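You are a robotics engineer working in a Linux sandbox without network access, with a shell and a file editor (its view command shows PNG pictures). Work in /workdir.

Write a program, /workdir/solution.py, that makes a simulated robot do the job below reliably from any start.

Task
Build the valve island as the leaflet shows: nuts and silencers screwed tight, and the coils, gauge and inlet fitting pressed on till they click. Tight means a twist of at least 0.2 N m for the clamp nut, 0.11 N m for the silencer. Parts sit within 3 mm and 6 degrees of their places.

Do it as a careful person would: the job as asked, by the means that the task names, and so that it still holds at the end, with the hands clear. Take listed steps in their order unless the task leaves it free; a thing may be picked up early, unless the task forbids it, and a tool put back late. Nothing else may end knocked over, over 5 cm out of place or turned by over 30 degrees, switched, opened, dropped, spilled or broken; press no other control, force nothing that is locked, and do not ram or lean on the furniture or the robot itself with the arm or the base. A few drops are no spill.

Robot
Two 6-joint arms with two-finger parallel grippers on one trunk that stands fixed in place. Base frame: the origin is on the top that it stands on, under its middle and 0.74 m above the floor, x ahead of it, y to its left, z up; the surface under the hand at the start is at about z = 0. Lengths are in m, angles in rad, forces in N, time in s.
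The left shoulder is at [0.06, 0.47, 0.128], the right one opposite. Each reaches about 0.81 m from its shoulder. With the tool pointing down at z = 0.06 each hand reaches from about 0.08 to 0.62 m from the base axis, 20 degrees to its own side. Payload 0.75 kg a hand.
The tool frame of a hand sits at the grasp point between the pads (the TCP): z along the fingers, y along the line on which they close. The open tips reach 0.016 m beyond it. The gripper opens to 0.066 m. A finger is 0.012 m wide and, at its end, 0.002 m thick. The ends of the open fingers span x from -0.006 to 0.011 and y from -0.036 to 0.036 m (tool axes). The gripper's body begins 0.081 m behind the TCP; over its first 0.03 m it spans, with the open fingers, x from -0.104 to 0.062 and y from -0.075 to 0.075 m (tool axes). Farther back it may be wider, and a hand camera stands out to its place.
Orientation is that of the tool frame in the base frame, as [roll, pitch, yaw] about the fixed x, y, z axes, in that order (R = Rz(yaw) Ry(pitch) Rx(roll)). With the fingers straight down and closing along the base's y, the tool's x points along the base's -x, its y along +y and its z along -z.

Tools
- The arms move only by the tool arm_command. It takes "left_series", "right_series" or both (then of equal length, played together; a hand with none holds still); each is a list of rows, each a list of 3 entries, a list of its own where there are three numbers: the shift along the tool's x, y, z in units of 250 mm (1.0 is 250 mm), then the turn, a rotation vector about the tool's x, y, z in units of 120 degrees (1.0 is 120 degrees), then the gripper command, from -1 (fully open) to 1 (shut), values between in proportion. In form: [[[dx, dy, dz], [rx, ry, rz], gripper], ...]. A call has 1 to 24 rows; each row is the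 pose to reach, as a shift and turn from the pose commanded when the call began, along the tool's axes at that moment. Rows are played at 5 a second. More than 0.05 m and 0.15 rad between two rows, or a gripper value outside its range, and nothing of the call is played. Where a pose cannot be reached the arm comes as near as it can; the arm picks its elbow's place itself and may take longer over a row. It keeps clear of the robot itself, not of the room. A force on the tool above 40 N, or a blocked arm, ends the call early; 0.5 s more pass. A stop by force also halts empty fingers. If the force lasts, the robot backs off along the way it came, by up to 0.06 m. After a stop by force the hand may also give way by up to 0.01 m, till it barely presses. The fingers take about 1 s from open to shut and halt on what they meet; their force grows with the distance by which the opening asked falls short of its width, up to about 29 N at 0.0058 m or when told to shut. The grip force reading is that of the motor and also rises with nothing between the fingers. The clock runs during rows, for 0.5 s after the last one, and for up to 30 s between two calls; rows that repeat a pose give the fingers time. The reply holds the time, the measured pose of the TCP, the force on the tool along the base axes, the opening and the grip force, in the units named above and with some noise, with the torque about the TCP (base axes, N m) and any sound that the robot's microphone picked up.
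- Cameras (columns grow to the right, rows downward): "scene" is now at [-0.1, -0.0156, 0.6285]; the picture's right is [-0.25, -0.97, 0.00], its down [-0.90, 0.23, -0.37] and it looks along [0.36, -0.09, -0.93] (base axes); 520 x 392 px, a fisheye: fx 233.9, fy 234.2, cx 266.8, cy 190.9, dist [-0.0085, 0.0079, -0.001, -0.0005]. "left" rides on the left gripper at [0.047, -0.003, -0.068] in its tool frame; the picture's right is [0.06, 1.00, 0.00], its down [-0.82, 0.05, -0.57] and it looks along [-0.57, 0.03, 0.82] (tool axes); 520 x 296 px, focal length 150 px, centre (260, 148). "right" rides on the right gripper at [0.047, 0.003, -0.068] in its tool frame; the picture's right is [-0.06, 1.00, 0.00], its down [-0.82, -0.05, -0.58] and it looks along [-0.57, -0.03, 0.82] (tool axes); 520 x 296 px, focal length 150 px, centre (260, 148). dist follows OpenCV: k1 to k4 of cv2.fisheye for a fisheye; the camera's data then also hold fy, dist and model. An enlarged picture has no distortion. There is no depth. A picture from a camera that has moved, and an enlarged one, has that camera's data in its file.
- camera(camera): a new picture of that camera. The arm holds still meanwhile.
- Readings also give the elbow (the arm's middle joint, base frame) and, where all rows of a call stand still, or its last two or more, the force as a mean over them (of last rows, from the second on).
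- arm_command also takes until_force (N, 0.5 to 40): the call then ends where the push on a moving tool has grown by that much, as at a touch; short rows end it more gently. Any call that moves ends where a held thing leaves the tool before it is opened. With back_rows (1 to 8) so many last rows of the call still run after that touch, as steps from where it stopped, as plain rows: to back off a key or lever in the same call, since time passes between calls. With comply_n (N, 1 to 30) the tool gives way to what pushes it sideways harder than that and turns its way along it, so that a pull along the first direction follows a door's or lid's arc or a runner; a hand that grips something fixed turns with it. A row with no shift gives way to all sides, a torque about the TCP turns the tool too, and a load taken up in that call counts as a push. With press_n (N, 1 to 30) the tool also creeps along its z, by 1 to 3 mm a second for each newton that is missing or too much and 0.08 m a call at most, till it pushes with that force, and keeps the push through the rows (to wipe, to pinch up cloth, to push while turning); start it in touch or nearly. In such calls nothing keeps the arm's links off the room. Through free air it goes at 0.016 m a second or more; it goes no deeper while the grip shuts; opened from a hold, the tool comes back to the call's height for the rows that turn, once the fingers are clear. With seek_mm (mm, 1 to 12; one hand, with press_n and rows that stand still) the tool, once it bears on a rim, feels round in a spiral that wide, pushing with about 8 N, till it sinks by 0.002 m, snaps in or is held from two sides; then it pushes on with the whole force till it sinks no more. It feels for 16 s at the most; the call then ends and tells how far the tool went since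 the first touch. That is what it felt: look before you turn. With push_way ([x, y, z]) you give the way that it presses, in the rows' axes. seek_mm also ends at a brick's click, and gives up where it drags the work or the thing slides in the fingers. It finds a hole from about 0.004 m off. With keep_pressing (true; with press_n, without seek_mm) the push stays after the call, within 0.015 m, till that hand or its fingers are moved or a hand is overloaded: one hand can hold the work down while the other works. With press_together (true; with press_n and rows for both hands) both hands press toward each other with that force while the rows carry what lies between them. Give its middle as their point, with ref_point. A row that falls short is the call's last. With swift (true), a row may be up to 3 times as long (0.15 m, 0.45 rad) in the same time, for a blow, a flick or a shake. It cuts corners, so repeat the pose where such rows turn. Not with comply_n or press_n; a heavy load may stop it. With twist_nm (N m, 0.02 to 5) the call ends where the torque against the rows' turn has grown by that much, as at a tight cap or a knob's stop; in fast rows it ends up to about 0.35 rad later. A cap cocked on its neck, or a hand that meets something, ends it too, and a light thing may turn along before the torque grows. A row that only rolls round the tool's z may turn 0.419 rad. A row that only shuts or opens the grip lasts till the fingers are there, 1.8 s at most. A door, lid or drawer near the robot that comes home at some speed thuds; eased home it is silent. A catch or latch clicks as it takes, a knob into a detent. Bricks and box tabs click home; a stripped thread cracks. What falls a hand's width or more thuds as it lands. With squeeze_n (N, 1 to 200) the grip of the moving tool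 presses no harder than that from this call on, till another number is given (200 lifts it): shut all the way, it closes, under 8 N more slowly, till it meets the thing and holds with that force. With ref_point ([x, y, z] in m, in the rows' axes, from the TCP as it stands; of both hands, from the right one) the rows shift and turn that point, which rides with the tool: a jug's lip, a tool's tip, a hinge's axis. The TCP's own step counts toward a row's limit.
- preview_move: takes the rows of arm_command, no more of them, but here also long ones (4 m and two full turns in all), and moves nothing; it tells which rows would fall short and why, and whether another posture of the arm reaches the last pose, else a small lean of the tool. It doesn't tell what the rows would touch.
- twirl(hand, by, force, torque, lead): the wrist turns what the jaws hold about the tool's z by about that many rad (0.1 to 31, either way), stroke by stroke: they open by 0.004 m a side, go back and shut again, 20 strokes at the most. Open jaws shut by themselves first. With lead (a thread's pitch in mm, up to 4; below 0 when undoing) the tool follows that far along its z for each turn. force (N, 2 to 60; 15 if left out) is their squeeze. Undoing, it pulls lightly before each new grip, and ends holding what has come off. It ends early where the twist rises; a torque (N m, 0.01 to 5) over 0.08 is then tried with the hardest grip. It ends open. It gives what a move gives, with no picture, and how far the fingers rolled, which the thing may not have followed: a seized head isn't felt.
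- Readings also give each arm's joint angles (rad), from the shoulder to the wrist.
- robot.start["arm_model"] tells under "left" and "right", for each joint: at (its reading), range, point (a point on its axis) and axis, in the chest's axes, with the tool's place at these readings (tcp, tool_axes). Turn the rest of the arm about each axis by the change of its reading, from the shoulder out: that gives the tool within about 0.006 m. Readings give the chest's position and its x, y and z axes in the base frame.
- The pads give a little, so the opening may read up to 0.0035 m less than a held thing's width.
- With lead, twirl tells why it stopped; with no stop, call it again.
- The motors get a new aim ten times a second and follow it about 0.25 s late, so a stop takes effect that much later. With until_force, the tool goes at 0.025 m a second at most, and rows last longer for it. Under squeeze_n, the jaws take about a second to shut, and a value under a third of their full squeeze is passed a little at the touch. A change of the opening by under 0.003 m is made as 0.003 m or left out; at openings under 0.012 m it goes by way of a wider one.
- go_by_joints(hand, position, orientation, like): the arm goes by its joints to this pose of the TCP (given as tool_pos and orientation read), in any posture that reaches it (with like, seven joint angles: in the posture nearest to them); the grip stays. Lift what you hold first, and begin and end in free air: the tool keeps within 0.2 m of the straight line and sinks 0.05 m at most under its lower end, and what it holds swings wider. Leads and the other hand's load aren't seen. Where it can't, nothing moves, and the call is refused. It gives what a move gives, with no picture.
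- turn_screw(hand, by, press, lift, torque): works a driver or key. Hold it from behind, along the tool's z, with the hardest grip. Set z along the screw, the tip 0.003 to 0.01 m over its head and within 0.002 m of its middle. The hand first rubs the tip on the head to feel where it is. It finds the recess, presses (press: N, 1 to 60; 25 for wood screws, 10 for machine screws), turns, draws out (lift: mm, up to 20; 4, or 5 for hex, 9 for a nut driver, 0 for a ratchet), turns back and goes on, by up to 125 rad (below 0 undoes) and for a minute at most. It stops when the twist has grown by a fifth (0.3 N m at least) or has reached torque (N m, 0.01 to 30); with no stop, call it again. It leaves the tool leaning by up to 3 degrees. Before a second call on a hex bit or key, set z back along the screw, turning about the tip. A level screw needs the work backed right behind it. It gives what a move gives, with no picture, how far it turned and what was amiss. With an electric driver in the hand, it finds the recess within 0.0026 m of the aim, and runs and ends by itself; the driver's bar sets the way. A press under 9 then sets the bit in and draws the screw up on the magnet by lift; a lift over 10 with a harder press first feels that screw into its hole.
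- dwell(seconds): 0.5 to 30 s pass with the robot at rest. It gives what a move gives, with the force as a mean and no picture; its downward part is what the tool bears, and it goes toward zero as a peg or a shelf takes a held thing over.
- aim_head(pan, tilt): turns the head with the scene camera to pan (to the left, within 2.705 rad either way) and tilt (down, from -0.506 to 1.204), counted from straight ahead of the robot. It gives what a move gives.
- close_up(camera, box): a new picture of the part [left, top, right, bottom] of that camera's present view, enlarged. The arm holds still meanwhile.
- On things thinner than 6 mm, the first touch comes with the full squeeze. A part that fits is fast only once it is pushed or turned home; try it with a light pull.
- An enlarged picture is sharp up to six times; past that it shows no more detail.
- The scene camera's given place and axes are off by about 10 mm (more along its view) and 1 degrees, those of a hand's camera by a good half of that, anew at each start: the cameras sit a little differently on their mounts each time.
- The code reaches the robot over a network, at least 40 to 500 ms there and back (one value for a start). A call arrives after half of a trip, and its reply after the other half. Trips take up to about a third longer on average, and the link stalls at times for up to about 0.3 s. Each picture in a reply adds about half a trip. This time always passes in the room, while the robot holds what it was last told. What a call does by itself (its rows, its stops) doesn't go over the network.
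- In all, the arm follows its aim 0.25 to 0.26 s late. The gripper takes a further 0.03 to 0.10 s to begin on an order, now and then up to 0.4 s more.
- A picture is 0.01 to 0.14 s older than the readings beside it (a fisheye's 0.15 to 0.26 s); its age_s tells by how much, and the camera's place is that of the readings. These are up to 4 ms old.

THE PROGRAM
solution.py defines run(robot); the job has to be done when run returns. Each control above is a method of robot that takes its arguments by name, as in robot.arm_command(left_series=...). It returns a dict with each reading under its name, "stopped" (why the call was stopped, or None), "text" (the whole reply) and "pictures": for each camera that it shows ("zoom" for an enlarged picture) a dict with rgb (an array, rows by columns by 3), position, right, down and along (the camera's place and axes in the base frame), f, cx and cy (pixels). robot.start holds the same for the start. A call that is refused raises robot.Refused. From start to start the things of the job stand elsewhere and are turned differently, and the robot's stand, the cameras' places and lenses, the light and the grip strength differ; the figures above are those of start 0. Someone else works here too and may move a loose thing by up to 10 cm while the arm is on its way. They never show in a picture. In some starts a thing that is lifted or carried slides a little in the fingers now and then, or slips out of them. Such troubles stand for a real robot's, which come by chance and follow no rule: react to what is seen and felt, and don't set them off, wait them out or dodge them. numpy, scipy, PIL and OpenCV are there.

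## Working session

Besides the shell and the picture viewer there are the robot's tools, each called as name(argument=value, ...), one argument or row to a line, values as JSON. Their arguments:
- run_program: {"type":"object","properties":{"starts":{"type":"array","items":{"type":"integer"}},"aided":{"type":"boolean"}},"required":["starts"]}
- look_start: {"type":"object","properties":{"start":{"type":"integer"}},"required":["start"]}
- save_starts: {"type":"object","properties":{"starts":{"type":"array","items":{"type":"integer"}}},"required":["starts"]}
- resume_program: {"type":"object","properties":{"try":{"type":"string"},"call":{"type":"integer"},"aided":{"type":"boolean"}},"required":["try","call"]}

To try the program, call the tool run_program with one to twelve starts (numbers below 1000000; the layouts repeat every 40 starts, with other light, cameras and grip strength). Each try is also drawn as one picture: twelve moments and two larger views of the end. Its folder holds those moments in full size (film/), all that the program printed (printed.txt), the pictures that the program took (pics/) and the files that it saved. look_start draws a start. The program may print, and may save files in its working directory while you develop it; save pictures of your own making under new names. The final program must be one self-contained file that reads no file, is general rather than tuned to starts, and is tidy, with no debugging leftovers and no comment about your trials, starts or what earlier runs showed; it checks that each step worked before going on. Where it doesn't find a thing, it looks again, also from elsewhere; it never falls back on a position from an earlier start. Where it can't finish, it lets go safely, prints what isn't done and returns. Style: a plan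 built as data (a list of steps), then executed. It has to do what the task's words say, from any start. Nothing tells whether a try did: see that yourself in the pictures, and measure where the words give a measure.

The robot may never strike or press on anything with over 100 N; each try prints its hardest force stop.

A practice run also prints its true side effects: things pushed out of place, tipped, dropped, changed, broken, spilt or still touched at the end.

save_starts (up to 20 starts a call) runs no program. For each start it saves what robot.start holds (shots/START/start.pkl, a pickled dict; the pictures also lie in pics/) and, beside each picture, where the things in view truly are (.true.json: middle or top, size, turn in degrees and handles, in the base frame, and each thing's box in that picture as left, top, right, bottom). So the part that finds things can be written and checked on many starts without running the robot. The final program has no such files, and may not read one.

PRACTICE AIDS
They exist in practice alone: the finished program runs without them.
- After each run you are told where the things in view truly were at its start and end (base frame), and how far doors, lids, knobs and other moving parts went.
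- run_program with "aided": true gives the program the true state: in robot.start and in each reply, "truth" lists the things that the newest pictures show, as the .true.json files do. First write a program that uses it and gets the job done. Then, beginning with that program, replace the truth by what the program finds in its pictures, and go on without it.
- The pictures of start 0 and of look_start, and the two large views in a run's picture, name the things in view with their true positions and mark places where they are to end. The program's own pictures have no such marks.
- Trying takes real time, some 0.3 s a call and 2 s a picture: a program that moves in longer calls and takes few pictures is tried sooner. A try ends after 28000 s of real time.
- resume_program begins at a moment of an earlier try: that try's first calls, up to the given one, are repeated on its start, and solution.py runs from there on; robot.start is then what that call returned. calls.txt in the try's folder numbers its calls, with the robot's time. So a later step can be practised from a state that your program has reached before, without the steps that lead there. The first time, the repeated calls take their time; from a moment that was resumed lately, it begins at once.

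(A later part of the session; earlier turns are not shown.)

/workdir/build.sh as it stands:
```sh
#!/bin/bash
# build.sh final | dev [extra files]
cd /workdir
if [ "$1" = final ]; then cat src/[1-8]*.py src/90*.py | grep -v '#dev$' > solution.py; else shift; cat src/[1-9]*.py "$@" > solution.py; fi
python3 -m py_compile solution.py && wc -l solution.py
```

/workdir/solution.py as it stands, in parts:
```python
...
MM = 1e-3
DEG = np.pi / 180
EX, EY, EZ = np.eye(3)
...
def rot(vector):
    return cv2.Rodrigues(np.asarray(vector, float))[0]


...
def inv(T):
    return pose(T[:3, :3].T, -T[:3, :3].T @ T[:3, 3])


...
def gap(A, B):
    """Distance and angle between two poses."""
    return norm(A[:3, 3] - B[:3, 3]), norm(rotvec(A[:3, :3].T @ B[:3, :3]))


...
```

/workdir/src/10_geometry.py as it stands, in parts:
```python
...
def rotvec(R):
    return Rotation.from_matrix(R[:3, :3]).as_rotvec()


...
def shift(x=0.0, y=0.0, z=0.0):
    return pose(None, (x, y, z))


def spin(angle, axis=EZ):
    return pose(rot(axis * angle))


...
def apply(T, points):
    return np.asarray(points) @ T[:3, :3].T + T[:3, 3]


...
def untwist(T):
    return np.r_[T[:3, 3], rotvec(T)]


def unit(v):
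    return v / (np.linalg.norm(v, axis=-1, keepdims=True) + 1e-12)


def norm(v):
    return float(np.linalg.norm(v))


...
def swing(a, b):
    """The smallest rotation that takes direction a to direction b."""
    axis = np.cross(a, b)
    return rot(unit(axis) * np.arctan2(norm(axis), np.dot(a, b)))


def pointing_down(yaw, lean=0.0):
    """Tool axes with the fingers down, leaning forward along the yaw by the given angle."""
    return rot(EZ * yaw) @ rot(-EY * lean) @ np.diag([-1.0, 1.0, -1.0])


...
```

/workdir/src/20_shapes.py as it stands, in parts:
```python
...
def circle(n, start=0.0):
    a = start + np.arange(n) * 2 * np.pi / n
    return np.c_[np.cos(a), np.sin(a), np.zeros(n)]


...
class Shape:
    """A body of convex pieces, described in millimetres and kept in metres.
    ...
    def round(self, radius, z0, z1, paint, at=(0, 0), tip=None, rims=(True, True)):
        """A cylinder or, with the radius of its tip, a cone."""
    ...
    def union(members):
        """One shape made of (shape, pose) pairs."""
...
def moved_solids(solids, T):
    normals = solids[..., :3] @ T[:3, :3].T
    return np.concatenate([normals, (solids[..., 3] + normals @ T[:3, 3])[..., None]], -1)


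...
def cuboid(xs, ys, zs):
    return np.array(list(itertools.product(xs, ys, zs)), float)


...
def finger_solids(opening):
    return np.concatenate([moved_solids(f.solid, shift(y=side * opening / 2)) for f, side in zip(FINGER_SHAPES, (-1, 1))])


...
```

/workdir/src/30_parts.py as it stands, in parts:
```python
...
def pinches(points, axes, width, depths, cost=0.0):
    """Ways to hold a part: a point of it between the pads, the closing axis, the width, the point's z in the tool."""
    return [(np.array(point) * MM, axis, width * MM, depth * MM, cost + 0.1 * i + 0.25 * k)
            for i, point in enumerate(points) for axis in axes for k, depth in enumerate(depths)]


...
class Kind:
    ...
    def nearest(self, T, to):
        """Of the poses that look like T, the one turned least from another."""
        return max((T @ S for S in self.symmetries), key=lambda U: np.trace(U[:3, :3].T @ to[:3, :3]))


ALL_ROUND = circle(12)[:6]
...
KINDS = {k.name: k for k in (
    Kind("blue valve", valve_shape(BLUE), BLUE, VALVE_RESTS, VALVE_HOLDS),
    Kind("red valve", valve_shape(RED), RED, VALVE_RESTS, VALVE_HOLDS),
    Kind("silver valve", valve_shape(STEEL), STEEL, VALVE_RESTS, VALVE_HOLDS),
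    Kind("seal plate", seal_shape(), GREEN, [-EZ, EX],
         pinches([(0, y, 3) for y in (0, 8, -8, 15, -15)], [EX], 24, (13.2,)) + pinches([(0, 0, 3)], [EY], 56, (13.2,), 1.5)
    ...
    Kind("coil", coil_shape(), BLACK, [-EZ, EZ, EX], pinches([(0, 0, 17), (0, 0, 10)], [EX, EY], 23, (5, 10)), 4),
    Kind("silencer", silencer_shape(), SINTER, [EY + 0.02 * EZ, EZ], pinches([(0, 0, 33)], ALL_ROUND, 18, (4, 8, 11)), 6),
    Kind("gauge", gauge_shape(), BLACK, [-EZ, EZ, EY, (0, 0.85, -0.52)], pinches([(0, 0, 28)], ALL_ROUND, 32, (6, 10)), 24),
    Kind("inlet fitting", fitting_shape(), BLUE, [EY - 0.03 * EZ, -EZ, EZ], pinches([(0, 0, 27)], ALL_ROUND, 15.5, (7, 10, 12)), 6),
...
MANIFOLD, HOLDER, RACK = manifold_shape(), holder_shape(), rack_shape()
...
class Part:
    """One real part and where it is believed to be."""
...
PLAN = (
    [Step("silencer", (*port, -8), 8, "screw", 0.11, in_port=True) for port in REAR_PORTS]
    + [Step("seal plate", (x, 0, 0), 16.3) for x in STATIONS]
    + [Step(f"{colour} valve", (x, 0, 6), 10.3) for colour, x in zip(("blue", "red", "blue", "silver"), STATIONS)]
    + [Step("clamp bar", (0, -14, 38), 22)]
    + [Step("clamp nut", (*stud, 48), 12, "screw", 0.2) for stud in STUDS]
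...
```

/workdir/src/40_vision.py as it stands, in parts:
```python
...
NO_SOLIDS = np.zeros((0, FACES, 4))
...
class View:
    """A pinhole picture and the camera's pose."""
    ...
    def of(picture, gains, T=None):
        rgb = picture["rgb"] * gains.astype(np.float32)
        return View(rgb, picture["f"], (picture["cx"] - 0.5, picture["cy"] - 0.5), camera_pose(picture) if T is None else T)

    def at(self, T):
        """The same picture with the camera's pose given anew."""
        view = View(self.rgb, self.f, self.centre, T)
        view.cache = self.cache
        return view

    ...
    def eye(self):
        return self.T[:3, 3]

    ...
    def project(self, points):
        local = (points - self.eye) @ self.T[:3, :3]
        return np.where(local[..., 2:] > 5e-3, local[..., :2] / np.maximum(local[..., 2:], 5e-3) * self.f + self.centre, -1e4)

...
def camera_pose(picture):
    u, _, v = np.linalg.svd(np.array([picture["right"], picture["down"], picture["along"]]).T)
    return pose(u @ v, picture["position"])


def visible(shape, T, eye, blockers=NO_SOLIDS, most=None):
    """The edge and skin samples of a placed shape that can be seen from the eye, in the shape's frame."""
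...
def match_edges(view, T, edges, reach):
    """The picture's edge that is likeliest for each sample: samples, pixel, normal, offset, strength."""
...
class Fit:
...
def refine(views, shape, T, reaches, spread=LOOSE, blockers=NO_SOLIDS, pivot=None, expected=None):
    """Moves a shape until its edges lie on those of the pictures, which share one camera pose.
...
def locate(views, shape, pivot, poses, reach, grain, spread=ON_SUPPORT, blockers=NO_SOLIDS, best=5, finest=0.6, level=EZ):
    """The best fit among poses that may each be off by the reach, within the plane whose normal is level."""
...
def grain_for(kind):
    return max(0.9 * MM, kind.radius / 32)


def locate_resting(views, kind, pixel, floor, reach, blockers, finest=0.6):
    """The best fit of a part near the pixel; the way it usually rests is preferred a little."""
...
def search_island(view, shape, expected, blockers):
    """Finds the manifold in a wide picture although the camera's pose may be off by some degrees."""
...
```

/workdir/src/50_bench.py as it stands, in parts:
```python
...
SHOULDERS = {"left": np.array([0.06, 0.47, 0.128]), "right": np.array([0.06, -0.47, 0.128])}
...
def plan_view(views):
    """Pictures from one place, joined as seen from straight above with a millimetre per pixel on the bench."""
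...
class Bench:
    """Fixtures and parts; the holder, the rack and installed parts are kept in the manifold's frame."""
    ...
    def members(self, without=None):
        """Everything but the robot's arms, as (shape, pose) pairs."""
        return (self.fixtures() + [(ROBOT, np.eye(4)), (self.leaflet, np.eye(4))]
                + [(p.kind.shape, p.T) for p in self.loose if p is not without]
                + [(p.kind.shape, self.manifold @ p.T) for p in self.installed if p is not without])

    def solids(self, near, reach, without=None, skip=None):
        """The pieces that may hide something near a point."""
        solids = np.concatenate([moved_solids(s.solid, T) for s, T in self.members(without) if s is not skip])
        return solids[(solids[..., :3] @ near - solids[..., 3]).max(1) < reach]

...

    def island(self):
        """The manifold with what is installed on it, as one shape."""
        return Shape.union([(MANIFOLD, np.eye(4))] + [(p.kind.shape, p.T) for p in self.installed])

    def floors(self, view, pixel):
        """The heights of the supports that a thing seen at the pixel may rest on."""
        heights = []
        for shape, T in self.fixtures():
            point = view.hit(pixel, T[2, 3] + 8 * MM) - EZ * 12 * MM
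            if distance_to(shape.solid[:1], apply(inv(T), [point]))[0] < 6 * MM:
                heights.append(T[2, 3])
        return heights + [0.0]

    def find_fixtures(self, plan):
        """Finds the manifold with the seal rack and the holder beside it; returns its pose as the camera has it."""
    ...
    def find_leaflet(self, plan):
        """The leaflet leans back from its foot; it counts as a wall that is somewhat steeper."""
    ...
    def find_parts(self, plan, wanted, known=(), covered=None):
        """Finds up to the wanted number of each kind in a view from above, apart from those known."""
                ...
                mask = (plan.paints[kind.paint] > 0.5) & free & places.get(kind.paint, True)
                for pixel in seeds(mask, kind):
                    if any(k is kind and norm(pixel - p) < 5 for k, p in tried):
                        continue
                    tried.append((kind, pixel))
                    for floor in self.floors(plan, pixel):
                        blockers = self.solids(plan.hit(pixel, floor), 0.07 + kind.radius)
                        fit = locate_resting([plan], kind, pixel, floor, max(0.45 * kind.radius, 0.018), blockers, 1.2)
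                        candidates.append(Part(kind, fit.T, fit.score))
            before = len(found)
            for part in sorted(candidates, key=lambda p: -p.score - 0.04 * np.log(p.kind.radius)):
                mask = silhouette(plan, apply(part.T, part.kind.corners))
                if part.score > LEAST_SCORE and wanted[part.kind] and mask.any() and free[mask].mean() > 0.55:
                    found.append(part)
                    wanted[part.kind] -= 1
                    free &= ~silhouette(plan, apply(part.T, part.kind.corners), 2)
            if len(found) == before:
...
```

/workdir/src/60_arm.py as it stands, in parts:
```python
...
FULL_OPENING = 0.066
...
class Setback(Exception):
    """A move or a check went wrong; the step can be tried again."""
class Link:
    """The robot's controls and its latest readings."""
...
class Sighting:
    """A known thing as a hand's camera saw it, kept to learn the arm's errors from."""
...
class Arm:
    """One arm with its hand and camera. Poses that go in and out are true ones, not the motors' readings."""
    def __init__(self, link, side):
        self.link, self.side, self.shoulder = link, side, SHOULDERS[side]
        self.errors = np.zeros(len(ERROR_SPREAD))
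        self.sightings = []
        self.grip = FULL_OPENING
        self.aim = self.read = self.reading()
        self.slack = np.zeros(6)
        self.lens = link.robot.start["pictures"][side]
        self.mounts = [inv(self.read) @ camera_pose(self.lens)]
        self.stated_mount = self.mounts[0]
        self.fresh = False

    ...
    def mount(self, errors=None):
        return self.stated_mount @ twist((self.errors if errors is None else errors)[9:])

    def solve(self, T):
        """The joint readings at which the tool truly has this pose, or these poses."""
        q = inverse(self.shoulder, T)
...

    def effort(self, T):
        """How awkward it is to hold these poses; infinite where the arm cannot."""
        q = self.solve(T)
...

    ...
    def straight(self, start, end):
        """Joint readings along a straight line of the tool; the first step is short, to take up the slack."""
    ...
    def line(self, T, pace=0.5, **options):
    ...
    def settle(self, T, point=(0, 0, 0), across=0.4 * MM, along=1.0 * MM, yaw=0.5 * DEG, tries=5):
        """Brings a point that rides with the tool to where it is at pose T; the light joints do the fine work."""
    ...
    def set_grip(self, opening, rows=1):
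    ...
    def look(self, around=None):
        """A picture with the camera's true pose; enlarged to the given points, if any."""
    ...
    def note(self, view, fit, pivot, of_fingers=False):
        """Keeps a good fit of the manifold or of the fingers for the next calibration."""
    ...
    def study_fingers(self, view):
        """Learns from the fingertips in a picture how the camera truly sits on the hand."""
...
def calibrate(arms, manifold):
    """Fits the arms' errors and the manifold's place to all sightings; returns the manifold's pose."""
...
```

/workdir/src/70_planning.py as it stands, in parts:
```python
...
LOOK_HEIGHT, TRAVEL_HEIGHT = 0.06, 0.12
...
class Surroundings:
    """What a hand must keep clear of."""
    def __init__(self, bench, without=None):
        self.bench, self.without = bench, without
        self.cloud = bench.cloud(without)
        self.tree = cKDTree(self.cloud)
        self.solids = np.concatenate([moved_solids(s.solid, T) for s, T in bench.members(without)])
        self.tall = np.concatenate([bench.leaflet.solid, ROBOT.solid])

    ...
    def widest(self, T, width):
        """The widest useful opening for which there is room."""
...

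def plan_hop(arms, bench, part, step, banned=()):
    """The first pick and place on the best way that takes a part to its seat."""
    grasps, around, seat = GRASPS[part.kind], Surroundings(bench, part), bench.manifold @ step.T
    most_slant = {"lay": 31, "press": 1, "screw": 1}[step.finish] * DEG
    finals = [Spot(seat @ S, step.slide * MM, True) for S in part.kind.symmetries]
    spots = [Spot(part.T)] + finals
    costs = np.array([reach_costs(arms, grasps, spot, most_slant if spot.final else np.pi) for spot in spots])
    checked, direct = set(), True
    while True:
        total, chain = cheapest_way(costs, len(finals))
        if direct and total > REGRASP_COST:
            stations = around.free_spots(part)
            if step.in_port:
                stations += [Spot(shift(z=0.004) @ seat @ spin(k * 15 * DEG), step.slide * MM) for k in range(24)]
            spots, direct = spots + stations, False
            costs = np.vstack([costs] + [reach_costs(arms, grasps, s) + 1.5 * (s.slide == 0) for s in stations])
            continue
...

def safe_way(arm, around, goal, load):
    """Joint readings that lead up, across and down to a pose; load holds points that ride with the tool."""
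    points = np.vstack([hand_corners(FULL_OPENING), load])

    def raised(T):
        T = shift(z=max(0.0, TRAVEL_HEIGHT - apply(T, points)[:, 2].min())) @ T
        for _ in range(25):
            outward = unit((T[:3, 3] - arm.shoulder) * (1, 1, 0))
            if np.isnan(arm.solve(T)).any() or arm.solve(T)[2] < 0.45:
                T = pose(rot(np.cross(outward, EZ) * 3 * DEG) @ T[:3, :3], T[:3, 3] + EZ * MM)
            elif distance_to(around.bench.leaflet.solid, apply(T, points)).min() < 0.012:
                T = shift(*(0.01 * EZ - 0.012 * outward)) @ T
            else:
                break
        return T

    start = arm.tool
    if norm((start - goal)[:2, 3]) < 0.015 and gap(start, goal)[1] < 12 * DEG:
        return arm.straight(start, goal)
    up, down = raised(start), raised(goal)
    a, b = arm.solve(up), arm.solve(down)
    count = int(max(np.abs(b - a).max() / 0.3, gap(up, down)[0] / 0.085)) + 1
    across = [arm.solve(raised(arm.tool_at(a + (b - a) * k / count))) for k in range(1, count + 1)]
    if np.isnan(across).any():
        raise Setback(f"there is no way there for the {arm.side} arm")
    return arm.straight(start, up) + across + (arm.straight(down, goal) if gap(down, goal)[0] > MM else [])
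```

View /workdir/w/c.png

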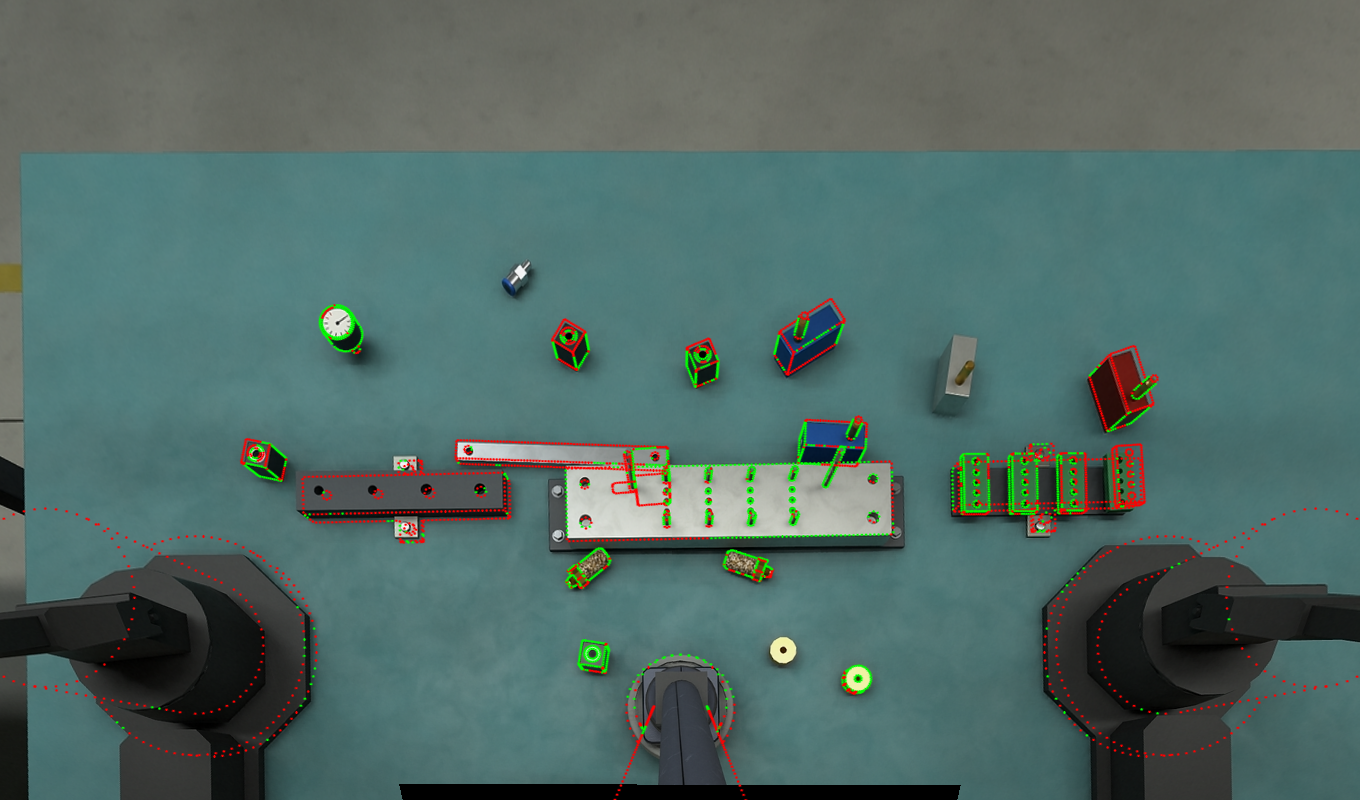

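```bash
cd /workdir && python3 - <<'EOF'
s=open('src/30_parts.py').read()
s=s.replace('pinches([(0, 0, 33)], ALL_ROUND, 18, (4, 8, 11)), 6),','''
         pinches([(0, 0, 33), (0, 0, 24)], ALL_ROUND, 18, (4, 8, 11)) + pinches([(0, 0, 12)], circle(6)[:3], 22, (9,), 2), 6),''').replace("[EY + 0.02 * EZ, EZ], \n","[EY + 0.02 * EZ, EZ],\n")
open('src/30_parts.py','w').write(s)
EOF
cat > src/80_worker.py <<'EOF'


# ---------------------------------------------------------------- looking around

HEAD_TILT = 1.1
SURVEY_TILES = [(xs, (y - 0.2, y + 0.2)) for xs in ((-0.04, 0.35), (0.32, 0.74)) for y in (0.19, -0.19, 0.57, -0.57)]
STUDY_VIEWS = (     # how far from the manifold's middle, lean, roll, opening
    (0.03, -0.2, 0.0, 0.066), (0.05, 0.1, 1.0, 0.066), (0.06, -0.1, -1.3, 0.03),
    (0.08, 0.15, -2.2, 0.066), (-0.04, 0.3, 0.0, 0.045), (0.0, -0.2, 2.0, 0.03))
NO_LOAD = np.zeros((0, 3))
SURE_SCORE = 0.62


def fisheye_pixels(picture, points):
    local = apply(inv(camera_pose(picture)), points)
    radius = np.hypot(local[:, 0], local[:, 1]) + 1e-9
    angle = np.arctan2(radius, local[:, 2])
    angle = angle * np.polyval([*picture["dist"][::-1], 1], angle ** 2)
    return local[:, :2] * (angle / radius)[:, None] * (picture["f"], picture["fy"]) + (picture["cx"], picture["cy"])


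def ball(centre, radius):
    return centre + np.vstack([np.eye(3), -np.eye(3), circle(4, np.pi / 4)]) * radius


class Observer:
    """Keeps the picture of the bench up to date."""

    def __init__(self, robot):
        self.link = Link(robot)
        self.arms = [Arm(self.link, side) for side in SHOULDERS]
        self.bench = Bench()
        self.head_mount = np.eye(4)

    def park(self, arm):
        T = pose(pointing_down(0), arm.shoulder + (0.22, 0, 0.21))
        if gap(arm.tool, T)[0] > 0.04:
            known = self.bench.manifold is not None
            arm.run(safe_way(arm, self.bench, T, NO_LOAD) if known else [arm.solve(T)])

    def travel(self, arm, T, load=NO_LOAD):
        for other in self.arms:
            if other is not arm:
                self.park(other)
        arm.run(safe_way(arm, self.bench, T, load), hold=1)
        if gap(arm.tool, T)[0] > 3 * MM:
            arm.line(T, hold=1)

    def head_views(self):
        for arm in self.arms:
            self.park(arm)
        self.link.call("aim_head", pan=0.0, tilt=HEAD_TILT)
        whole, views = self.link.picture("scene"), []
        limit = np.array(whole["rgb"].shape[1::-1])
        for xs, ys in SURVEY_TILES:
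            uv = fisheye_pixels(whole, cuboid(xs, ys, (0,)))
            picture = self.link.picture("scene", (*np.maximum(uv.min(0), 0), *np.minimum(uv.max(0), limit)))
            views.append(View.of(picture, self.link.gains["scene"], camera_pose(picture)))
        return views

    def prepare(self):
        views = self.head_views()
        seen = self.bench.find_fixtures(plan_view(views))
        if seen is None:
            raise Setback("the manifold is not in sight")
        self.bench.find_leaflet(plan_view(views))
        for arm in self.arms:
            self.study(arm)
        self.head_correction = self.bench.manifold @ inv(seen)
        self.survey(views)

    def survey(self, views=None):
        plan = plan_view([view.at(self.head_correction @ view.T) for view in views or self.head_views()])
        self.bench.loose = self.bench.find_parts(plan, self.bench.missing([]))
        DEV.show("survey", plan, Shape.union(self.bench.members()), Fit(np.eye(4), len(self.bench.loose)))  #dev
        DEV.say([(p.kind.name, round(float(p.score), 2)) for p in self.bench.loose])  #dev

    def study(self, arm):
        """Looks at the manifold from several sides to learn how the arm and its camera truly stand."""
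        for along, lean, roll, opening in STUDY_VIEWS:
            spot = self.bench.manifold[:3, 3] + unit(arm.shoulder * EY) * along
            yaw = np.arctan2(*(spot - arm.shoulder)[1::-1])
            R = pointing_down(yaw, lean) @ rot(EZ * roll)
            sight = R @ unit(arm.mount()[:3, 2] + 2.5 * EZ)
            T = pose(R, spot + sight * 0.215 / sight[2] - R @ arm.mount()[:3, 3])
            while not np.isfinite(arm.effort(T)) and norm((T[:3, 3] - arm.shoulder)[:2]) > 0.3:
                T = shift(*(-0.02 * np.array([np.cos(yaw), np.sin(yaw), 0]))) @ T
            arm.grip = opening
            arm.run([arm.solve(T)], hold=4)
            self.learn(arm, arm.look())
        arm.grip = FULL_OPENING
        self.park(arm)

    def learn(self, arm, view):
        arm.study_fingers(view)
        fit = search_island(view, self.bench.island(), self.bench.manifold, arm.fingers())
        DEV.show("study", view, MANIFOLD, fit, arm.fingers())  #dev
        if fit.edges > 0.72 and fit.seen > 300:
            arm.note(view, fit, np.zeros(3))
        self.bench.manifold = calibrate(self.arms, self.bench.manifold)

    def sight_island(self, arm, view, near, blockers):
        """The manifold's pose as this hand's camera has it, most exact near a point."""
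        T, shape = self.bench.manifold, self.bench.island()
        pivot, blockers = apply(inv(T), near), np.concatenate([blockers, arm.fingers()])
        spread = [0.003] * 3 + [0.5 * DEG] * 3
        fit = refine([view], shape, arm.drift @ T, (3, 2.2, 1.4, 0.9, 0.6), spread, blockers, pivot, T)
        if fit.edges < 0.7:
            starts = [shift(*step) @ T for step in ball(np.zeros(3), 4 * MM)]
            fits = [refine([view], shape, U, (4, 3, 2, 1.2, 0.7), spread, blockers, pivot, T) for U in starts]
            fit = max(fits + [fit], key=lambda f: f.edges)
        DEV.show("island", view, shape, fit, blockers)  #dev
        DEV.say("island", fit.edges, fit.seen, (apply(fit.T, pivot) - near) / MM, rotvec(fit.T @ inv(T)) / DEG)  #dev
        if fit.edges < 0.45:
            raise Setback("the manifold is not seen well enough")
        arm.drift = fit.T @ inv(T)
        return fit.T

    def sight_part(self, arm, view, part):
        """Finds a loose part again close to where it should be."""
        kind, middle = part.kind, part.middle
        blockers = np.concatenate([self.bench.solids(middle, 0.12 + kind.radius, part), arm.fingers()])
        spread = [0.02, 0.02, 3 * MM, 2 * DEG, 2 * DEG, 1]
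        poses = [shift(*middle) @ spin(k * 8 * DEG) @ shift(*-middle) @ part.T for k in (0, -1, 1)]
        fit = locate([view], kind.shape, kind.centre, poses, 0.014, grain_for(kind), spread, blockers, 3)
        if fit.score < 0.8:
            floor = apply(part.T, kind.corners)[:, 2].min()
            other = locate_resting([view], kind, view.project(middle), floor, 0.02, blockers)
            fit = other if other.score > fit.score + 0.02 else fit
        DEV.show(kind.name, view, kind.shape, fit, blockers)  #dev
        DEV.say("part", kind.name, fit.score, (apply(fit.T, kind.centre) - middle) / MM, "low", apply(fit.T, kind.corners)[:, 2].min() / MM)  #dev
        return fit

    def sight_held(self, arm, view, hold):
        """Measures anew how the part sits between the fingers."""
        kind, view, fingers = hold.part.kind, view.at(arm.mount()), finger_solids(arm.opening + 0.001)
        spread, pivot = [4 * MM, 1 * MM, 4 * MM, 2 * DEG, 6 * DEG, 4 * DEG], apply(inv(hold.T), EZ * 0.008)
        fit = refine([view], kind.shape, hold.T, (2.5, 1.8, 1.2, 0.8, 0.5, 0.4), spread, fingers, pivot)
        if fit.score < 0.82:
            sight = unit(apply(hold.T, pivot) - view.eye)
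            poses = [shift(*(sight * depth + EZ * 0.008)) @ spin(turn * DEG, EY) @ shift(z=-0.008) @ hold.T
                     for depth in (-0.005, 0, 0.005) for turn in range(-30, 31, 6)]
            other = locate([view], kind.shape, pivot, poses, 0.012, 0.7 * MM, spread, fingers, 4, 0.4, sight)
            fit = other if other.score > fit.score + 0.02 else fit
        DEV.show("held", view, kind.shape, fit, fingers)  #dev
        DEV.say("held", fit.score, (apply(fit.T, pivot) - apply(hold.T, pivot)) / MM, rotvec(fit.T @ inv(hold.T)) / DEG)  #dev
        if fit.score > 0.45:
            hold.T = fit.T
        return fit.score


# ---------------------------------------------------------------- handling parts

@dataclass
class Hold:
    """A part in a hand, with its pose in the tool's frame."""
    arm: Arm
    part: Part
    T: np.ndarray
    width: float

    @property
    def load(self):
        return apply(self.T, self.part.kind.corners)

    @property
    def pose(self):
        return self.arm.tool @ self.T


class Worker(Observer):
    def __init__(self, robot):
        super().__init__(robot)
        self.hold = None
        self.banned = []

    def approach(self, part, step):
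        """Brings a hand over the part and looks; returns the plan and the tool pose for the grasp."""
        hop = plan_hop(self.arms, self.bench, part, step, self.banned)
        for _ in range(3):
            arm = hop.arm
            arm.grip = FULL_OPENING
            self.travel(arm, shift(z=LOOK_HEIGHT) @ part.T @ hop.grasp)
            fit = self.sight_part(arm, arm.look(ball(part.middle, part.kind.radius + 0.018)), part)
            if fit.score < SURE_SCORE - 0.15:
                self.bench.loose.remove(part)
                raise Setback(f"the {part.kind.name} is not where it was")
            seen = part.kind.nearest(fit.T, part.T)
            lift = apply(seen, part.kind.corners)[:, 2].min() - apply(part.T, part.kind.corners)[:, 2].min()
            part.T = shift(z=-lift) @ seen
            hop = plan_hop(self.arms, self.bench, part, step, self.banned, hop)
            T = seen @ hop.grasp
            if hop.arm is arm and gap(shift(z=LOOK_HEIGHT) @ T, arm.tool)[0] < 0.025 and gap(T, arm.tool)[1] < 25 * DEG:
                return hop, T
        raise Setback(f"no steady view of the {part.kind.name}")

    def pick(self, part, hop, T):
        arm = hop.arm
        arm.grip = Surroundings(self.bench, part).widest(part.T @ hop.grasp, hop.width)
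        arm.run(arm.straight(arm.tool, shift(z=0.045) @ T) + arm.straight(shift(z=0.045) @ T, shift(z=0.022) @ T)[1:], 0.4, hold=1)
        arm.settle(shift(z=0.022) @ T, across=0.8 * MM, along=3 * MM, yaw=1.5 * DEG, tries=1)
        arm.line(T, 0.2, hold=1)
        DEV.say("at grasp", DEV.mmdeg(inv(T) @ arm.tool))  #dev
        if (arm.tool - T)[2, 3] > 1.2 * MM:
            arm.line(T, 0.1, hold=1)
            DEV.say("at grasp", DEV.mmdeg(inv(T) @ arm.tool))  #dev
        if (arm.tool - T)[2, 3] > 3 * MM:
            self.banned.append((arm, T))
            raise Setback(f"the fingers did not get down beside the {part.kind.name}")
        held = inv(arm.tool) @ T @ inv(hop.grasp)
        arm.set_grip(0.0)
        DEV.say("gripped", arm.opening / MM, hop.width / MM, self.link.readings[arm.side + "_gripper_force"])  #dev
        if not -4.5 * MM < arm.opening - hop.width < 2.5 * MM:
            arm.set_grip(hop.width + 0.012)
            raise Setback(f"the fingers did not close on the {part.kind.name}")
        held[1, 3] += (inv(hop.grasp) - held)[1, 3]
        self.bench.loose.remove(part)
        self.hold = Hold(arm, part, held, hop.width)

    def goal_for(self, T):
        """The tool pose that gives the held part this pose."""
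        return T @ inv(self.hold.T)

    def line_up(self, spot, height, free_turn):
        """Looks at the part and the manifold together, then brings the part to a height over its seat."""
        hold, arm, kind = self.hold, self.hold.arm, self.hold.part.kind
        view = arm.look(np.vstack([apply(hold.pose, kind.corners), ball(spot.T[:3, 3] + EZ * spot.slide, 0.03)]))
        self.sight_held(arm, view, hold)
        manifold = self.sight_island(arm, view, spot.T[:3, 3], moved_solids(kind.shape.solid, hold.pose))
        seat = manifold @ inv(self.bench.manifold) @ spot.T
        if free_turn:
            seat[:3, :3] = swing(hold.pose[:3, 2], seat[:3, 2]) @ hold.pose[:3, :3]
        DEV.say("off", DEV.mmdeg(inv(seat) @ hold.pose))  #dev
        T = self.goal_for(shift(z=height) @ seat)
        if (arm.tool - T)[2, 3] > 3 * MM:
            arm.line(T, 0.15, hold=2)
        n = DEV.n  #dev
        arm.settle(T, hold.T[:3, 3], across=0.3 * MM, along=2.5 * MM, yaw=0.5 * DEG if kind.radius < 0.05 else 0.2 * DEG, tries=4)
        DEV.say("settled", DEV.n - n, DEV.mmdeg(inv(seat) @ hold.pose))  #dev
        return seat

    def lower(self, seat, height, pace=0.08):
        """Lowers the held part toward a height over its seat; returns the height that it got to."""
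        hold = self.hold
        hold.arm.line(self.goal_for(shift(z=height) @ seat), pace, hold=1, free=False)
        DEV.say("lowered to", height / MM, DEV.mmdeg(inv(seat) @ hold.pose), self.link.readings[hold.arm.side + "_ft_force"])  #dev
        return (hold.pose - seat)[2, 3]

    def release(self, margin=3 * MM):
        hold, arm = self.hold, self.hold.arm
        hold.part.T = hold.pose
        arm.set_grip(hold.width + 2 * margin)
        self.bench.loose.append(hold.part)
        self.hold = None
EOF
python3 - <<'EOF'
s=open('/workdir/src/70_planning.py').read()
s=s.replace("def safe_way(arm, around, goal, load):","def safe_way(arm, bench, goal, load):").replace("around.bench.leaflet.solid","bench.leaflet.solid")
s=s.replace("def plan_hop(arms, bench, part, step, banned=()):","def plan_hop(arms, bench, part, step, banned=(), earlier=None):")
s=s.replace("""    checked, direct = set(), True
""","""    if earlier is not None:
        turns = np.einsum("nij,ij->n", grasps.T[:, :3, :3], earlier.grasp[:3, :3])
        costs[0] += np.concatenate([1.5 * ((arm is not earlier.arm) | (turns < 2.9)) for arm in arms])
    checked, direct = set(), True
""")
open('/workdir/src/70_planning.py','w').write(s)
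s=open('/workdir/src/60_arm.py').read()
s=s.replace("        self.slack = np.zeros(6)\n        self.lens","        self.slack = np.zeros(6)\n        self.drift = np.eye(4)      # how far off its camera last saw the manifold\n        self.lens")
open('/workdir/src/60_arm.py','w').write(s)
s=open('/workdir/src/50_bench.py').read()
s=s.replace('''    def island(self):''','''    def missing(self, known):
        """How many parts of each kind are neither installed nor among those known."""
        return {kind: sum(step.kind is kind for step in PLAN) - sum(p.kind is kind for p in self.installed + known)
                for kind in KINDS.values()}

    def island(self):''')
s=s.replace("candidates.append(Part(kind, fit.T, fit.score))","""sunk = apply(fit.T, kind.corners)[:, 2].min() - floor
                        candidates.append(Part(kind, shift(z=-sunk) @ fit.T, fit.score))""")
s=s.replace("            heights.append(T[2, 3])\n","            heights.append(T[2, 3])\n")
open('/workdir/src/50_bench.py','w').write(s)
EOF
cat > src/95_dev.py <<'EOF'


import pickle, time, os, sys, traceback
from PIL import Image
np.set_printoptions(precision=2, suppress=True, linewidth=200)
class Dev:
    def __init__(s): s.n = 0; s.clock = 0; s.ims = []; s.t0 = time.time(); s.truth = []; s.calls = []; s.f = None; s.echo = False; s.c0 = time.process_time()
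    def call(s, control, arguments, reply):
        s.n += 1; s.clock = reply.get('clock', s.clock)
        if reply.get('truth'): s.truth = reply['truth']
        r = dict(reply); r['pictures'] = {k: {a: b for a, b in p.items() if a != 'rgb'} for k, p in (reply.get('pictures') or {}).items()}
        with open('calls.pkl', 'ab') as f: pickle.dump((control, arguments, r), f)
        keys = ('clock', 'left_', 'right_', 'chest', 'head')
        extra = [l for l in reply['text'].split('\n') if l.strip() and not l.startswith(keys) and 'joints allow' not in l]
        if control not in ('camera', 'close_up') and (extra or reply.get('stopped')): s.say('   >', control, {k: v for k, v in arguments.items() if 'series' not in k}, reply.get('stopped'), ' | '.join(extra)[:600])
    def say(s, *a):
        a = [f'[{s.n} {s.clock:.0f}s]'] + [round(float(x), 2) if isinstance(x, (float, np.floating)) else x for x in a]
        if s.echo: print(*a)
        else:
            with open('log.txt', 'a') as f: print(*a, file=f)
    def mmdeg(s, T): x = untwist(T); return np.r_[x[:3] * 1e3, x[3:] / DEG]
    def show(s, tag, view, shape, fit, blockers=NO_SOLIDS):
        im = np.nan_to_num(view.rgb).clip(0, 255).astype(np.uint8).copy()
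        edges, _ = visible(shape, fit.T, view.eye, blockers); used, uv, n, off, st = match_edges(view, fit.T, edges, 2)
        for p, o, k in zip(view.project(apply(fit.T, used[:, :3])), off, st):
            cv2.circle(im, tuple(np.round(p * 16).astype(int).tolist()), 8, (0, 255, 0) if k > .3 and abs(o) < 1.3 else (255, 0, 0), -1, cv2.LINE_AA, 4)
        cv2.putText(im, f'{s.n} {tag} {fit.score:.2f} e{fit.edges:.2f}', (2, 14), 0, .5, (255, 255, 0))
        os.makedirs('dbg', exist_ok=True); Image.fromarray(im).save(f'dbg/{s.n:04d}_{len(s.ims):03d}_{tag.replace(" ", "_")}.jpg', quality=88); s.ims.append(tag)
    def snap(s, tag, view):
        im = np.nan_to_num(view.rgb).clip(0, 255).astype(np.uint8).copy(); cv2.putText(im, f'{s.n} {tag}', (2, 14), 0, .5, (255, 255, 0))
        os.makedirs('dbg', exist_ok=True); Image.fromarray(im).save(f'dbg/{s.n:04d}_{len(s.ims):03d}_{tag.replace(" ", "_")}.jpg', quality=88); s.ims.append(tag)
    def keep(s, name, obj): pickle.dump(obj, open(name + '.pkl', 'wb'))
    def state(s, w):
        b = w.bench; parts = lambda ps: [(p.kind.name, p.T, p.score) for p in ps]
        return dict(n=s.n, gains=w.link.gains, head=w.head_correction, manifold=b.manifold, holder=b.holder, rack=b.rack, leaflet=vars(b.leaflet), loose=parts(b.loose), installed=parts(b.installed),
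                    arms=[{**{k: v for k, v in vars(a).items() if k not in ('link', 'sightings')}, 'sightings': [vars(x) for x in a.sightings]} for a in w.arms])
    def save(s, w): os.makedirs('st', exist_ok=True); s.keep(f'st/{s.n}', s.state(w)); s.say('saved', 'real', int(time.time() - s.t0), 'cpu', int(time.process_time() - s.c0))
    def load(s, robot, path):
        d = pickle.load(open(path, 'rb')); s.n = d['n']
        robot.start['pictures'] = {**{a['side']: a['lens'] for a in d['arms']}, 'scene': d['arms'][0]['lens']}
        w = Worker(robot); b = w.bench; w.link.gains = d['gains']; w.head_correction = d['head']; b.manifold, b.holder, b.rack = d['manifold'], d['holder'], d['rack']; vars(b.leaflet).update(d['leaflet'])
        b.loose, b.installed = ([Part(KINDS[n], T, sc) for n, T, sc in d[k]] for k in ('loose', 'installed'))
        for a, e in zip(w.arms, d['arms']): vars(a).update(e); a.sightings = [Sighting(**x) for x in e['sightings']]
        return w
DEV = Dev()
EOF
echo "DEV.echo=True" >> w/dbg.py
cat > w/x3.py <<'EOF'
def run(robot):
    w=Worker(robot); w.prepare(); b=w.bench; DEV.save(w)
    for step in PLAN[2:4]+PLAN[6:7]:
      try:
        part=min((p for p in b.loose if p.kind is step.kind),key=lambda p:norm(p.middle-b.manifold[:3,3]))
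        hop,T=w.approach(part,step); w.pick(part,hop,T); arm=hop.arm; spot=hop.spot
        w.travel(arm,w.goal_for(shift(z=spot.slide+.016)@spot.T),w.hold.load)
        w.line_up(spot,spot.slide+.003,False); seat=w.line_up(spot,spot.slide+.003,False)
        h=w.lower(seat,spot.slide-.005)
        DEV.snap('in',arm.look(ball(seat[:3,3],.04)))
        if h<spot.slide-.002: h=w.lower(seat,-.001,.15)
        w.release(); arm.line(shift(z=.04)@arm.tool)
        v=arm.look(ball(seat[:3,3],.05)); f=w.sight_part(arm,v,part); M=w.sight_island(arm,v,seat[:3,3],moved_solids(part.kind.shape.solid,f.T))
        DEV.say('result',DEV.mmdeg(inv(M@step.T)@part.kind.nearest(f.T,M@step.T)))
        b.loose.remove(part); b.installed.append(Part(part.kind,step.T)); DEV.save(w)
      except Exception: DEV.say(traceback.format_exc()); break
EOF
./build.sh dev w/x3.py
```

```text
1890 solution.py
```

run_program(
  starts=[1],
)

```text
start 1: the program ran to its end; ended at 222 s after 111 calls; force stops 0; side effects: none; picture: runs/011_start1/film.png
truly, at the start (base frame, m): clamp bar middle [0.39, 0.14, 0.005], turned 77.0 degrees; seal plate middle [0.23, 0.337, 0.017], turned -90.0 degrees; blue valve middle [0.325, -0.067, 0.028], turned -30.0 degrees; seal plate middle [0.23, 0.289, 0.017], turned -90.0 degrees; red valve middle [0.154, -0.073, 0.028], turned -45.0 degrees; seal plate middle [0.23, 0.241, 0.017], turned -90.0 degrees; blue valve middle [0.08, 0.034, 0.028], turned 14.0 degrees; seal plate middle [0.23, 0.193, 0.017], turned -90.0 degrees; silver valve middle [0.153, 0.179, 0.028], turned -74.0 degrees; solenoid coil middle [0.418, -0.118, 0.013], turned 100.0 degrees; solenoid coil middle [0.302, -0.436, 0.013], turned 135.0 degrees;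 solenoid coil middle [0.482, -0.181, 0.013], turned 37.0 degrees; solenoid coil middle [0.463, -0.467, 0.013], turned 23.0 degrees; clamp nut middle [0.365, -0.001, 0.008], turned 85.0 degrees; clamp nut middle [0.143, 0.044, 0.008], turned 115.0 degrees; silencer middle [0.204, -0.519, 0.009], turned 178.0 degrees
truly, at the end (base frame, m): clamp bar middle [0.39, 0.14, 0.005], turned 77.0 degrees; seal plate middle [0.23, 0.337, 0.017], turned -90.0 degrees; blue valve middle [0.25, 0.01, 0.066], turned -90.0 degrees; seal plate middle [0.23, 0.289, 0.017], turned -90.0 degrees; red valve middle [0.154, -0.073, 0.028], turned -45.0 degrees; seal plate middle [0.25, -0.03, 0.035], turned -89.0 degrees; blue valve middle [0.08, 0.034, 0.028], turned 14.0 degrees; seal plate middle [0.25, 0.01, 0.035], turned 90.0 degrees; silver valve middle [0.153, 0.179, 0.028], turned -74.0 degrees; solenoid coil middle [0.418, -0.118, 0.013], turned 100.0 degrees; solenoid coil middle [0.302, -0.436, 0.013], turned 135.0 degrees; solenoid coil middle [0.482, -0.181, 0.013], turned 37.0 degrees; clamp nut middle [0.365, -0.001, 0.008], turned 85.0 degrees; clamp nut middle [0.143, 0.044, 0.008], turned 115.0 degrees; silencer middle [0.204, -0.519, 0.009], turned 178.0 degrees; pressure gauge middle [0.373, -0.253, 0.018], turned 122.0 degrees
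```

```bash
cd /workdir && cat runs/011_start1/log.txt | cut -c1-250; python3 w/sh.py 011 4 0.8 '' 43 200
```

```text
[13 12s] calibrated [ 0.85  0.23 -0.22 -0.91 -0.77 -1.05  0.05 -0.01  0.16 -0.43  2.25  0.31 -0.44 -0.22 -0.68] [-0. -0. -0.  0. -0. -0. -0. -0.  0.  0.  0.  0. -0.  0.  0.] [264.34 -38.96  30.26  -0.    -0.   -92.24] rms 2.0
[15 17s] calibrated [ 0.21  0.55 -0.61 -2.85 -2.89 -2.69 -0.15  0.    0.27 -1.19  2.57  0.18 -0.39  0.14 -0.38] [ 0.  0. -0.  0.  0. -0. -0. -0.  0.  0.  0.  0.  0.  0. -0.] [256.32 -56.6   30.02  -0.    -0.   -91.52] rms 0.4
[17 24s] calibrated [-0.08  0.6  -0.7  -2.78 -2.95 -3.15 -0.21  0.21  0.21 -0.87  2.57  0.37 -0.35  0.05 -0.42] [-0.  0. -0. -0. -0. -0. -0.  0.  0.  0. -0. -0. -0.  0. -0.] [254.36 -58.15  30.02  -0.    -0.   -91.37] rms 0.4
[19 28s] calibrated [-0.15  0.4  -0.34 -2.72 -3.17 -3.25 -0.16  0.27 -0.08 -0.61  2.58  0.36 -0.38  0.02 -0.42] [ 0.  0.  0.  0. -0. -0. -0. -0. -0.  0.  0.  0. -0.  0.  0.] [253.87 -57.98  30.01  -0.    -0.   -91.31] rms 0.47
[21 35s] calibrated [-0.25  0.33 -0.19 -2.71 -3.26 -3.43 -0.16  0.22 -0.22 -0.79  2.62  0.35 -0.37  0.   -0.42] [ 0. -0.  0. -0. -0. -0.  0.  0.  0. -0.  0. -0.  0.  0. -0.] [253.14 -58.14  30.    -0.    -0.   -91.22] rms 0.46
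[23 41s] calibrated [-0.12  0.41 -0.33 -2.75 -3.21 -3.25 -0.2   0.02 -0.17 -0.98  2.65  0.47 -0.4   0.05 -0.43] [-0. -0.  0. -0. -0.  0.  0. -0.  0. -0.  0. -0.  0.  0.  0.] [254.23 -58.18  29.99  -0.    -0.   -91.25] rms 0.49
[27 54s] calibrated [ 0.43  0.32 -0.24 -2.73 -3.18 -3.24 -0.14  0.02 -0.19 -0.97  2.64  0.48 -0.4   0.04 -0.43] [-0.62 -0.41  0.26  0.4   0.46  0.28 -0.04 -0.   -0.09 -2.86  5.    4.15 -0.02  0.32 -0.19] [259.18 -55.66  30.2   -0.    -0.   -90.71] rm
[29 60s] calibrated [ 0.51  0.35 -0.25 -2.74 -3.23 -3.2  -0.17  0.   -0.2  -0.97  2.65  0.47 -0.4   0.04 -0.43] [-2.92 -0.64  1.11  3.24 -0.28 -1.95  0.53  0.06 -0.4  -2.77  4.68  4.15 -0.16  0.34 -0.31] [259.93 -55.74  30.03  -0.    -0.   -90.67] rm
[31 66s] calibrated [ 0.66  0.35 -0.26 -2.74 -3.23 -3.2  -0.17  0.   -0.2  -0.97  2.65  0.47 -0.4   0.04 -0.43] [-2.96 -0.26  0.46  3.16  0.02 -2.15  0.34 -0.05 -0.21 -2.93  5.02  4.4  -0.1   0.33 -0.28] [261.28 -55.23  30.04  -0.    -0.   -90.53] rm
[33 73s] calibrated [ 0.58  0.32 -0.22 -2.74 -3.23 -3.18 -0.15 -0.01 -0.21 -0.97  2.65  0.47 -0.4   0.04 -0.43] [-2.92 -0.24  0.45  3.2   0.07 -1.98  0.24 -0.07 -0.37 -3.13  5.31  4.45 -0.13  0.34 -0.28] [260.56 -55.34  30.08  -0.    -0.   -90.62] rm
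[35 79s] calibrated [ 0.32  0.2  -0.05 -2.72 -3.26 -3.05 -0.08 -0.05 -0.27 -0.96  2.64  0.47 -0.39  0.03 -0.43] [-2.5  -0.64  1.03  3.12 -0.12 -1.15  0.43 -0.64 -0.25 -3.06  5.37  4.57 -0.15  0.38 -0.27] [257.89 -55.68  30.22  -0.    -0.   -91.02] rm
[37 86s] calibrated [ 0.57  0.01  0.18 -2.7  -3.27 -2.82  0.02 -0.08 -0.37 -0.94  2.63  0.47 -0.39  0.01 -0.43] [-2.55 -0.28  0.33  3.07  0.16 -1.17  0.11 -0.52 -0.24 -3.11  5.27  4.57 -0.18  0.29 -0.27] [259.75 -53.98  30.56  -0.    -0.   -91.03] rm
[38 92s] [('blue valve', 0.87), ('blue valve', 0.87), ('seal plate', 0.83), ('seal plate', 0.82), ('seal plate', 0.82), ('clamp bar', 0.76), ('seal plate', 0.8), ('red valve', 0.78), ('clamp nut', 0.82), ('clamp nut', 0.81), ('gauge', 0.76), ('coil',
[38 92s] saved real 77 cpu 31
[38 92s] hop seal plate left cost 0.61 legs 1 slant 0.0 checked 19 [242.83 188.55  14.76   0.67  -0.59  89.4 ] -> [260.82   6.01  30.56  -0.    -0.   -91.03]
[41 108s] part seal plate 0.94 [-3.07  1.52 -2.28] low 12.14
[41 108s] hop seal plate left cost 0.59 legs 1 slant 0.0 checked 11 [239.74 190.05  14.9    0.78  -0.02  89.17] -> [260.82   6.01  30.56  -0.    -0.   -91.03]
[43 112s] at grasp [-0.73 -1.13 -1.47  0.    0.11 -0.05]
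[44 114s] at grasp [-0.48  0.59  0.34  0.02 -0.3   0.15]
[45 115s] gripped 23.1 24.0 32.9
[48 125s] held 0.9 [-0.31  0.13  0.83] [-0.13 -0.98 -0.23]
[48 125s] island 0.9 110.04 [-0.04  0.82 -1.1 ] [-0.   -0.23 -0.07]
[48 125s] off [ 0.23 -0.04 30.76 -1.1   0.14  0.27]
[53 132s] settled 4 [-0.04  0.97 17.63  0.22  0.06  0.23]
[54 132s] held 0.92 [ 0.23  0.03 -0.13] [ 0.02 -0.69  0.09]
[54 132s] island 0.86 81.25 [ 0.06  1.05 -1.22] [ 0.02 -0.25 -0.17]
[54 132s] off [ 0.24  1.9  17.77 -0.42  0.06  0.26]
[58 136s] settled 4 [ 0.41 -1.42 16.7  -0.05  0.49 -0.42]
[59 138s] lowered to 11.3 [ 0.27 -0.78 14.91 -0.14  0.09 -0.8 ] [2.9, -2.8, 11.0]
[63 141s] part seal plate 0.59 [ 3.94  1.07 -5.96] low 37.07
[63 141s] island 0.82 402.69 [-0.3   0.53 -1.11] [ 0.33 -0.41  0.13]
[63 141s] result [-1.57  3.86  8.79 -2.64  0.23 -0.42]
[63 141s] saved real 109 cpu 32
[63 141s] hop seal plate left cost 0.63 legs 1 slant 0.0 checked 2 [243.6  236.81  14.93   1.08  -0.59  89.51] -> [260.1  -33.98  30.56   0.     0.    88.97]
[67 152s] part seal plate 0.92 [-3.54  1.26 -2.14] low 12.2
[67 152s] hop seal plate left cost 0.61 legs 1 slant 0.0 checked 2 [240.02 238.04  15.15   1.22   0.29  89.18] -> [260.1  -33.98  30.56   0.     0.    88.97]
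[70 158s] at grasp [-1.49 -0.41 -0.94  0.39 -0.16 -0.16]
[71 159s] gripped 23.1 24.0 33.0
[73 164s] held 0.9 [ 0.48  0.2  -0.42] [ 0.6  -1.39 -0.25]
[73 164s] island 0.88 345.84 [-0.16 -0.02 -0.53] [-0.14 -0.14 -0.21]
[73 164s] off [-1.37  0.75 32.03 -1.54 -0.07  0.23]
[78 171s] settled 4 [ 0.74  0.53 18.28  0.05 -0.29  0.12]
[79 171s] held 0.9 [-0.12  0.01 -0.03] [0.19 0.08 0.02]
[79 171s] island 0.87 311.11 [-0.47  0.07 -0.99] [-0.33 -0.17 -0.19]
[79 171s] off [ 0.08 -0.11 18.71  0.07 -0.23  0.02]
[79 171s] settled 0 [ 0.08 -0.11 18.71  0.07 -0.23  0.02]
[80 174s] lowered to 11.3 [ 0.51  0.69 11.96  0.17  0.12 -0.01] [-3.1, 6.3, 0.1]
[82 176s] lowered to -1.0 [ 0.03 -0.33  3.44  0.16  0.05  0.21] [-0.6, 0.3, 3.0]
[85 179s] part seal plate 0.92 [ 0.25 -0.13 -4.12] low 28.68
[85 179s] island 0.85 845.33 [-0.24 -0.03 -0.91] [-0.04 -0.21 -0.01]
[85 179s] result [-0.02  0.37 -0.75  0.14 -0.2   0.51]
[85 179s] saved real 133 cpu 33
[85 179s] hop blue valve right cost 0.48 legs 1 slant 0.0 checked 10 [336.61 -71.72   0.7    0.78  -1.16 -31.06] -> [260.82   6.01  36.56  -0.    -0.   -91.03]
[89 190s] part blue valve 0.87 [-1.84 -0.27 -4.06] low -3.84
[89 190s] hop blue valve right cost 0.45 legs 1 slant 0.0 checked 10 [333.78 -72.44   0.48  -0.69   0.59 -31.37] -> [260.82   6.01  36.56  -0.    -0.   -91.03]
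[92 196s] at grasp [-1.9  -0.89  0.2  -0.11 -0.22 -0.07]
[93 197s] gripped 23.4 24.0 32.8
[95 202s] held 0.85 [ 0.03  0.01 -0.58] [ 0.7  -0.29  0.19]
[95 202s] island 0.79 1010.54 [ 1.61  0.12 -1.23] [-0.25 -0.01 -0.06]
[95 202s] off [ 0.63  0.22 25.45  0.65 -0.99 -0.58]
[100 210s] settled 4 [-1.07  0.34 12.68 -0.01  0.04  0.12]
[101 210s] held 0.82 [ 0.09  0.08 -0.29] [-0.61 -0.44  0.04]
[101 210s] island 0.82 832.69 [ 1.69 -0.14 -1.37] [-0.25 -0.44 -0.1 ]
[101 210s] off [-1.4   0.72 13.18  0.03  0.7   0.09]
[105 214s] settled 4 [ 0.73 -0.64 13.87  0.15 -0.01 -0.18]
[106 217s] lowered to 5.3 [-0.37 -0.86  4.5  -0.12 -0.17  0.05] [-0.2, -1.0, 1.5]
[108 219s] lowered to -1.0 [-0.1  -0.09 -0.95  0.02  0.14  0.39] [-0.6, 0.3, 5.0]
[111 222s] part blue valve 0.9 [ 0.39  0.13 -0.6 ] low 33.26
[111 222s] island 0.81 941.16 [ 1.61  0.13 -1.65] [-0.02 -0.48 -0.11]
[111 222s] result [ 0.59  0.05 -1.25 -0.72 -1.26  0.44]
[111 222s] saved real 168 cpu 34
23
```

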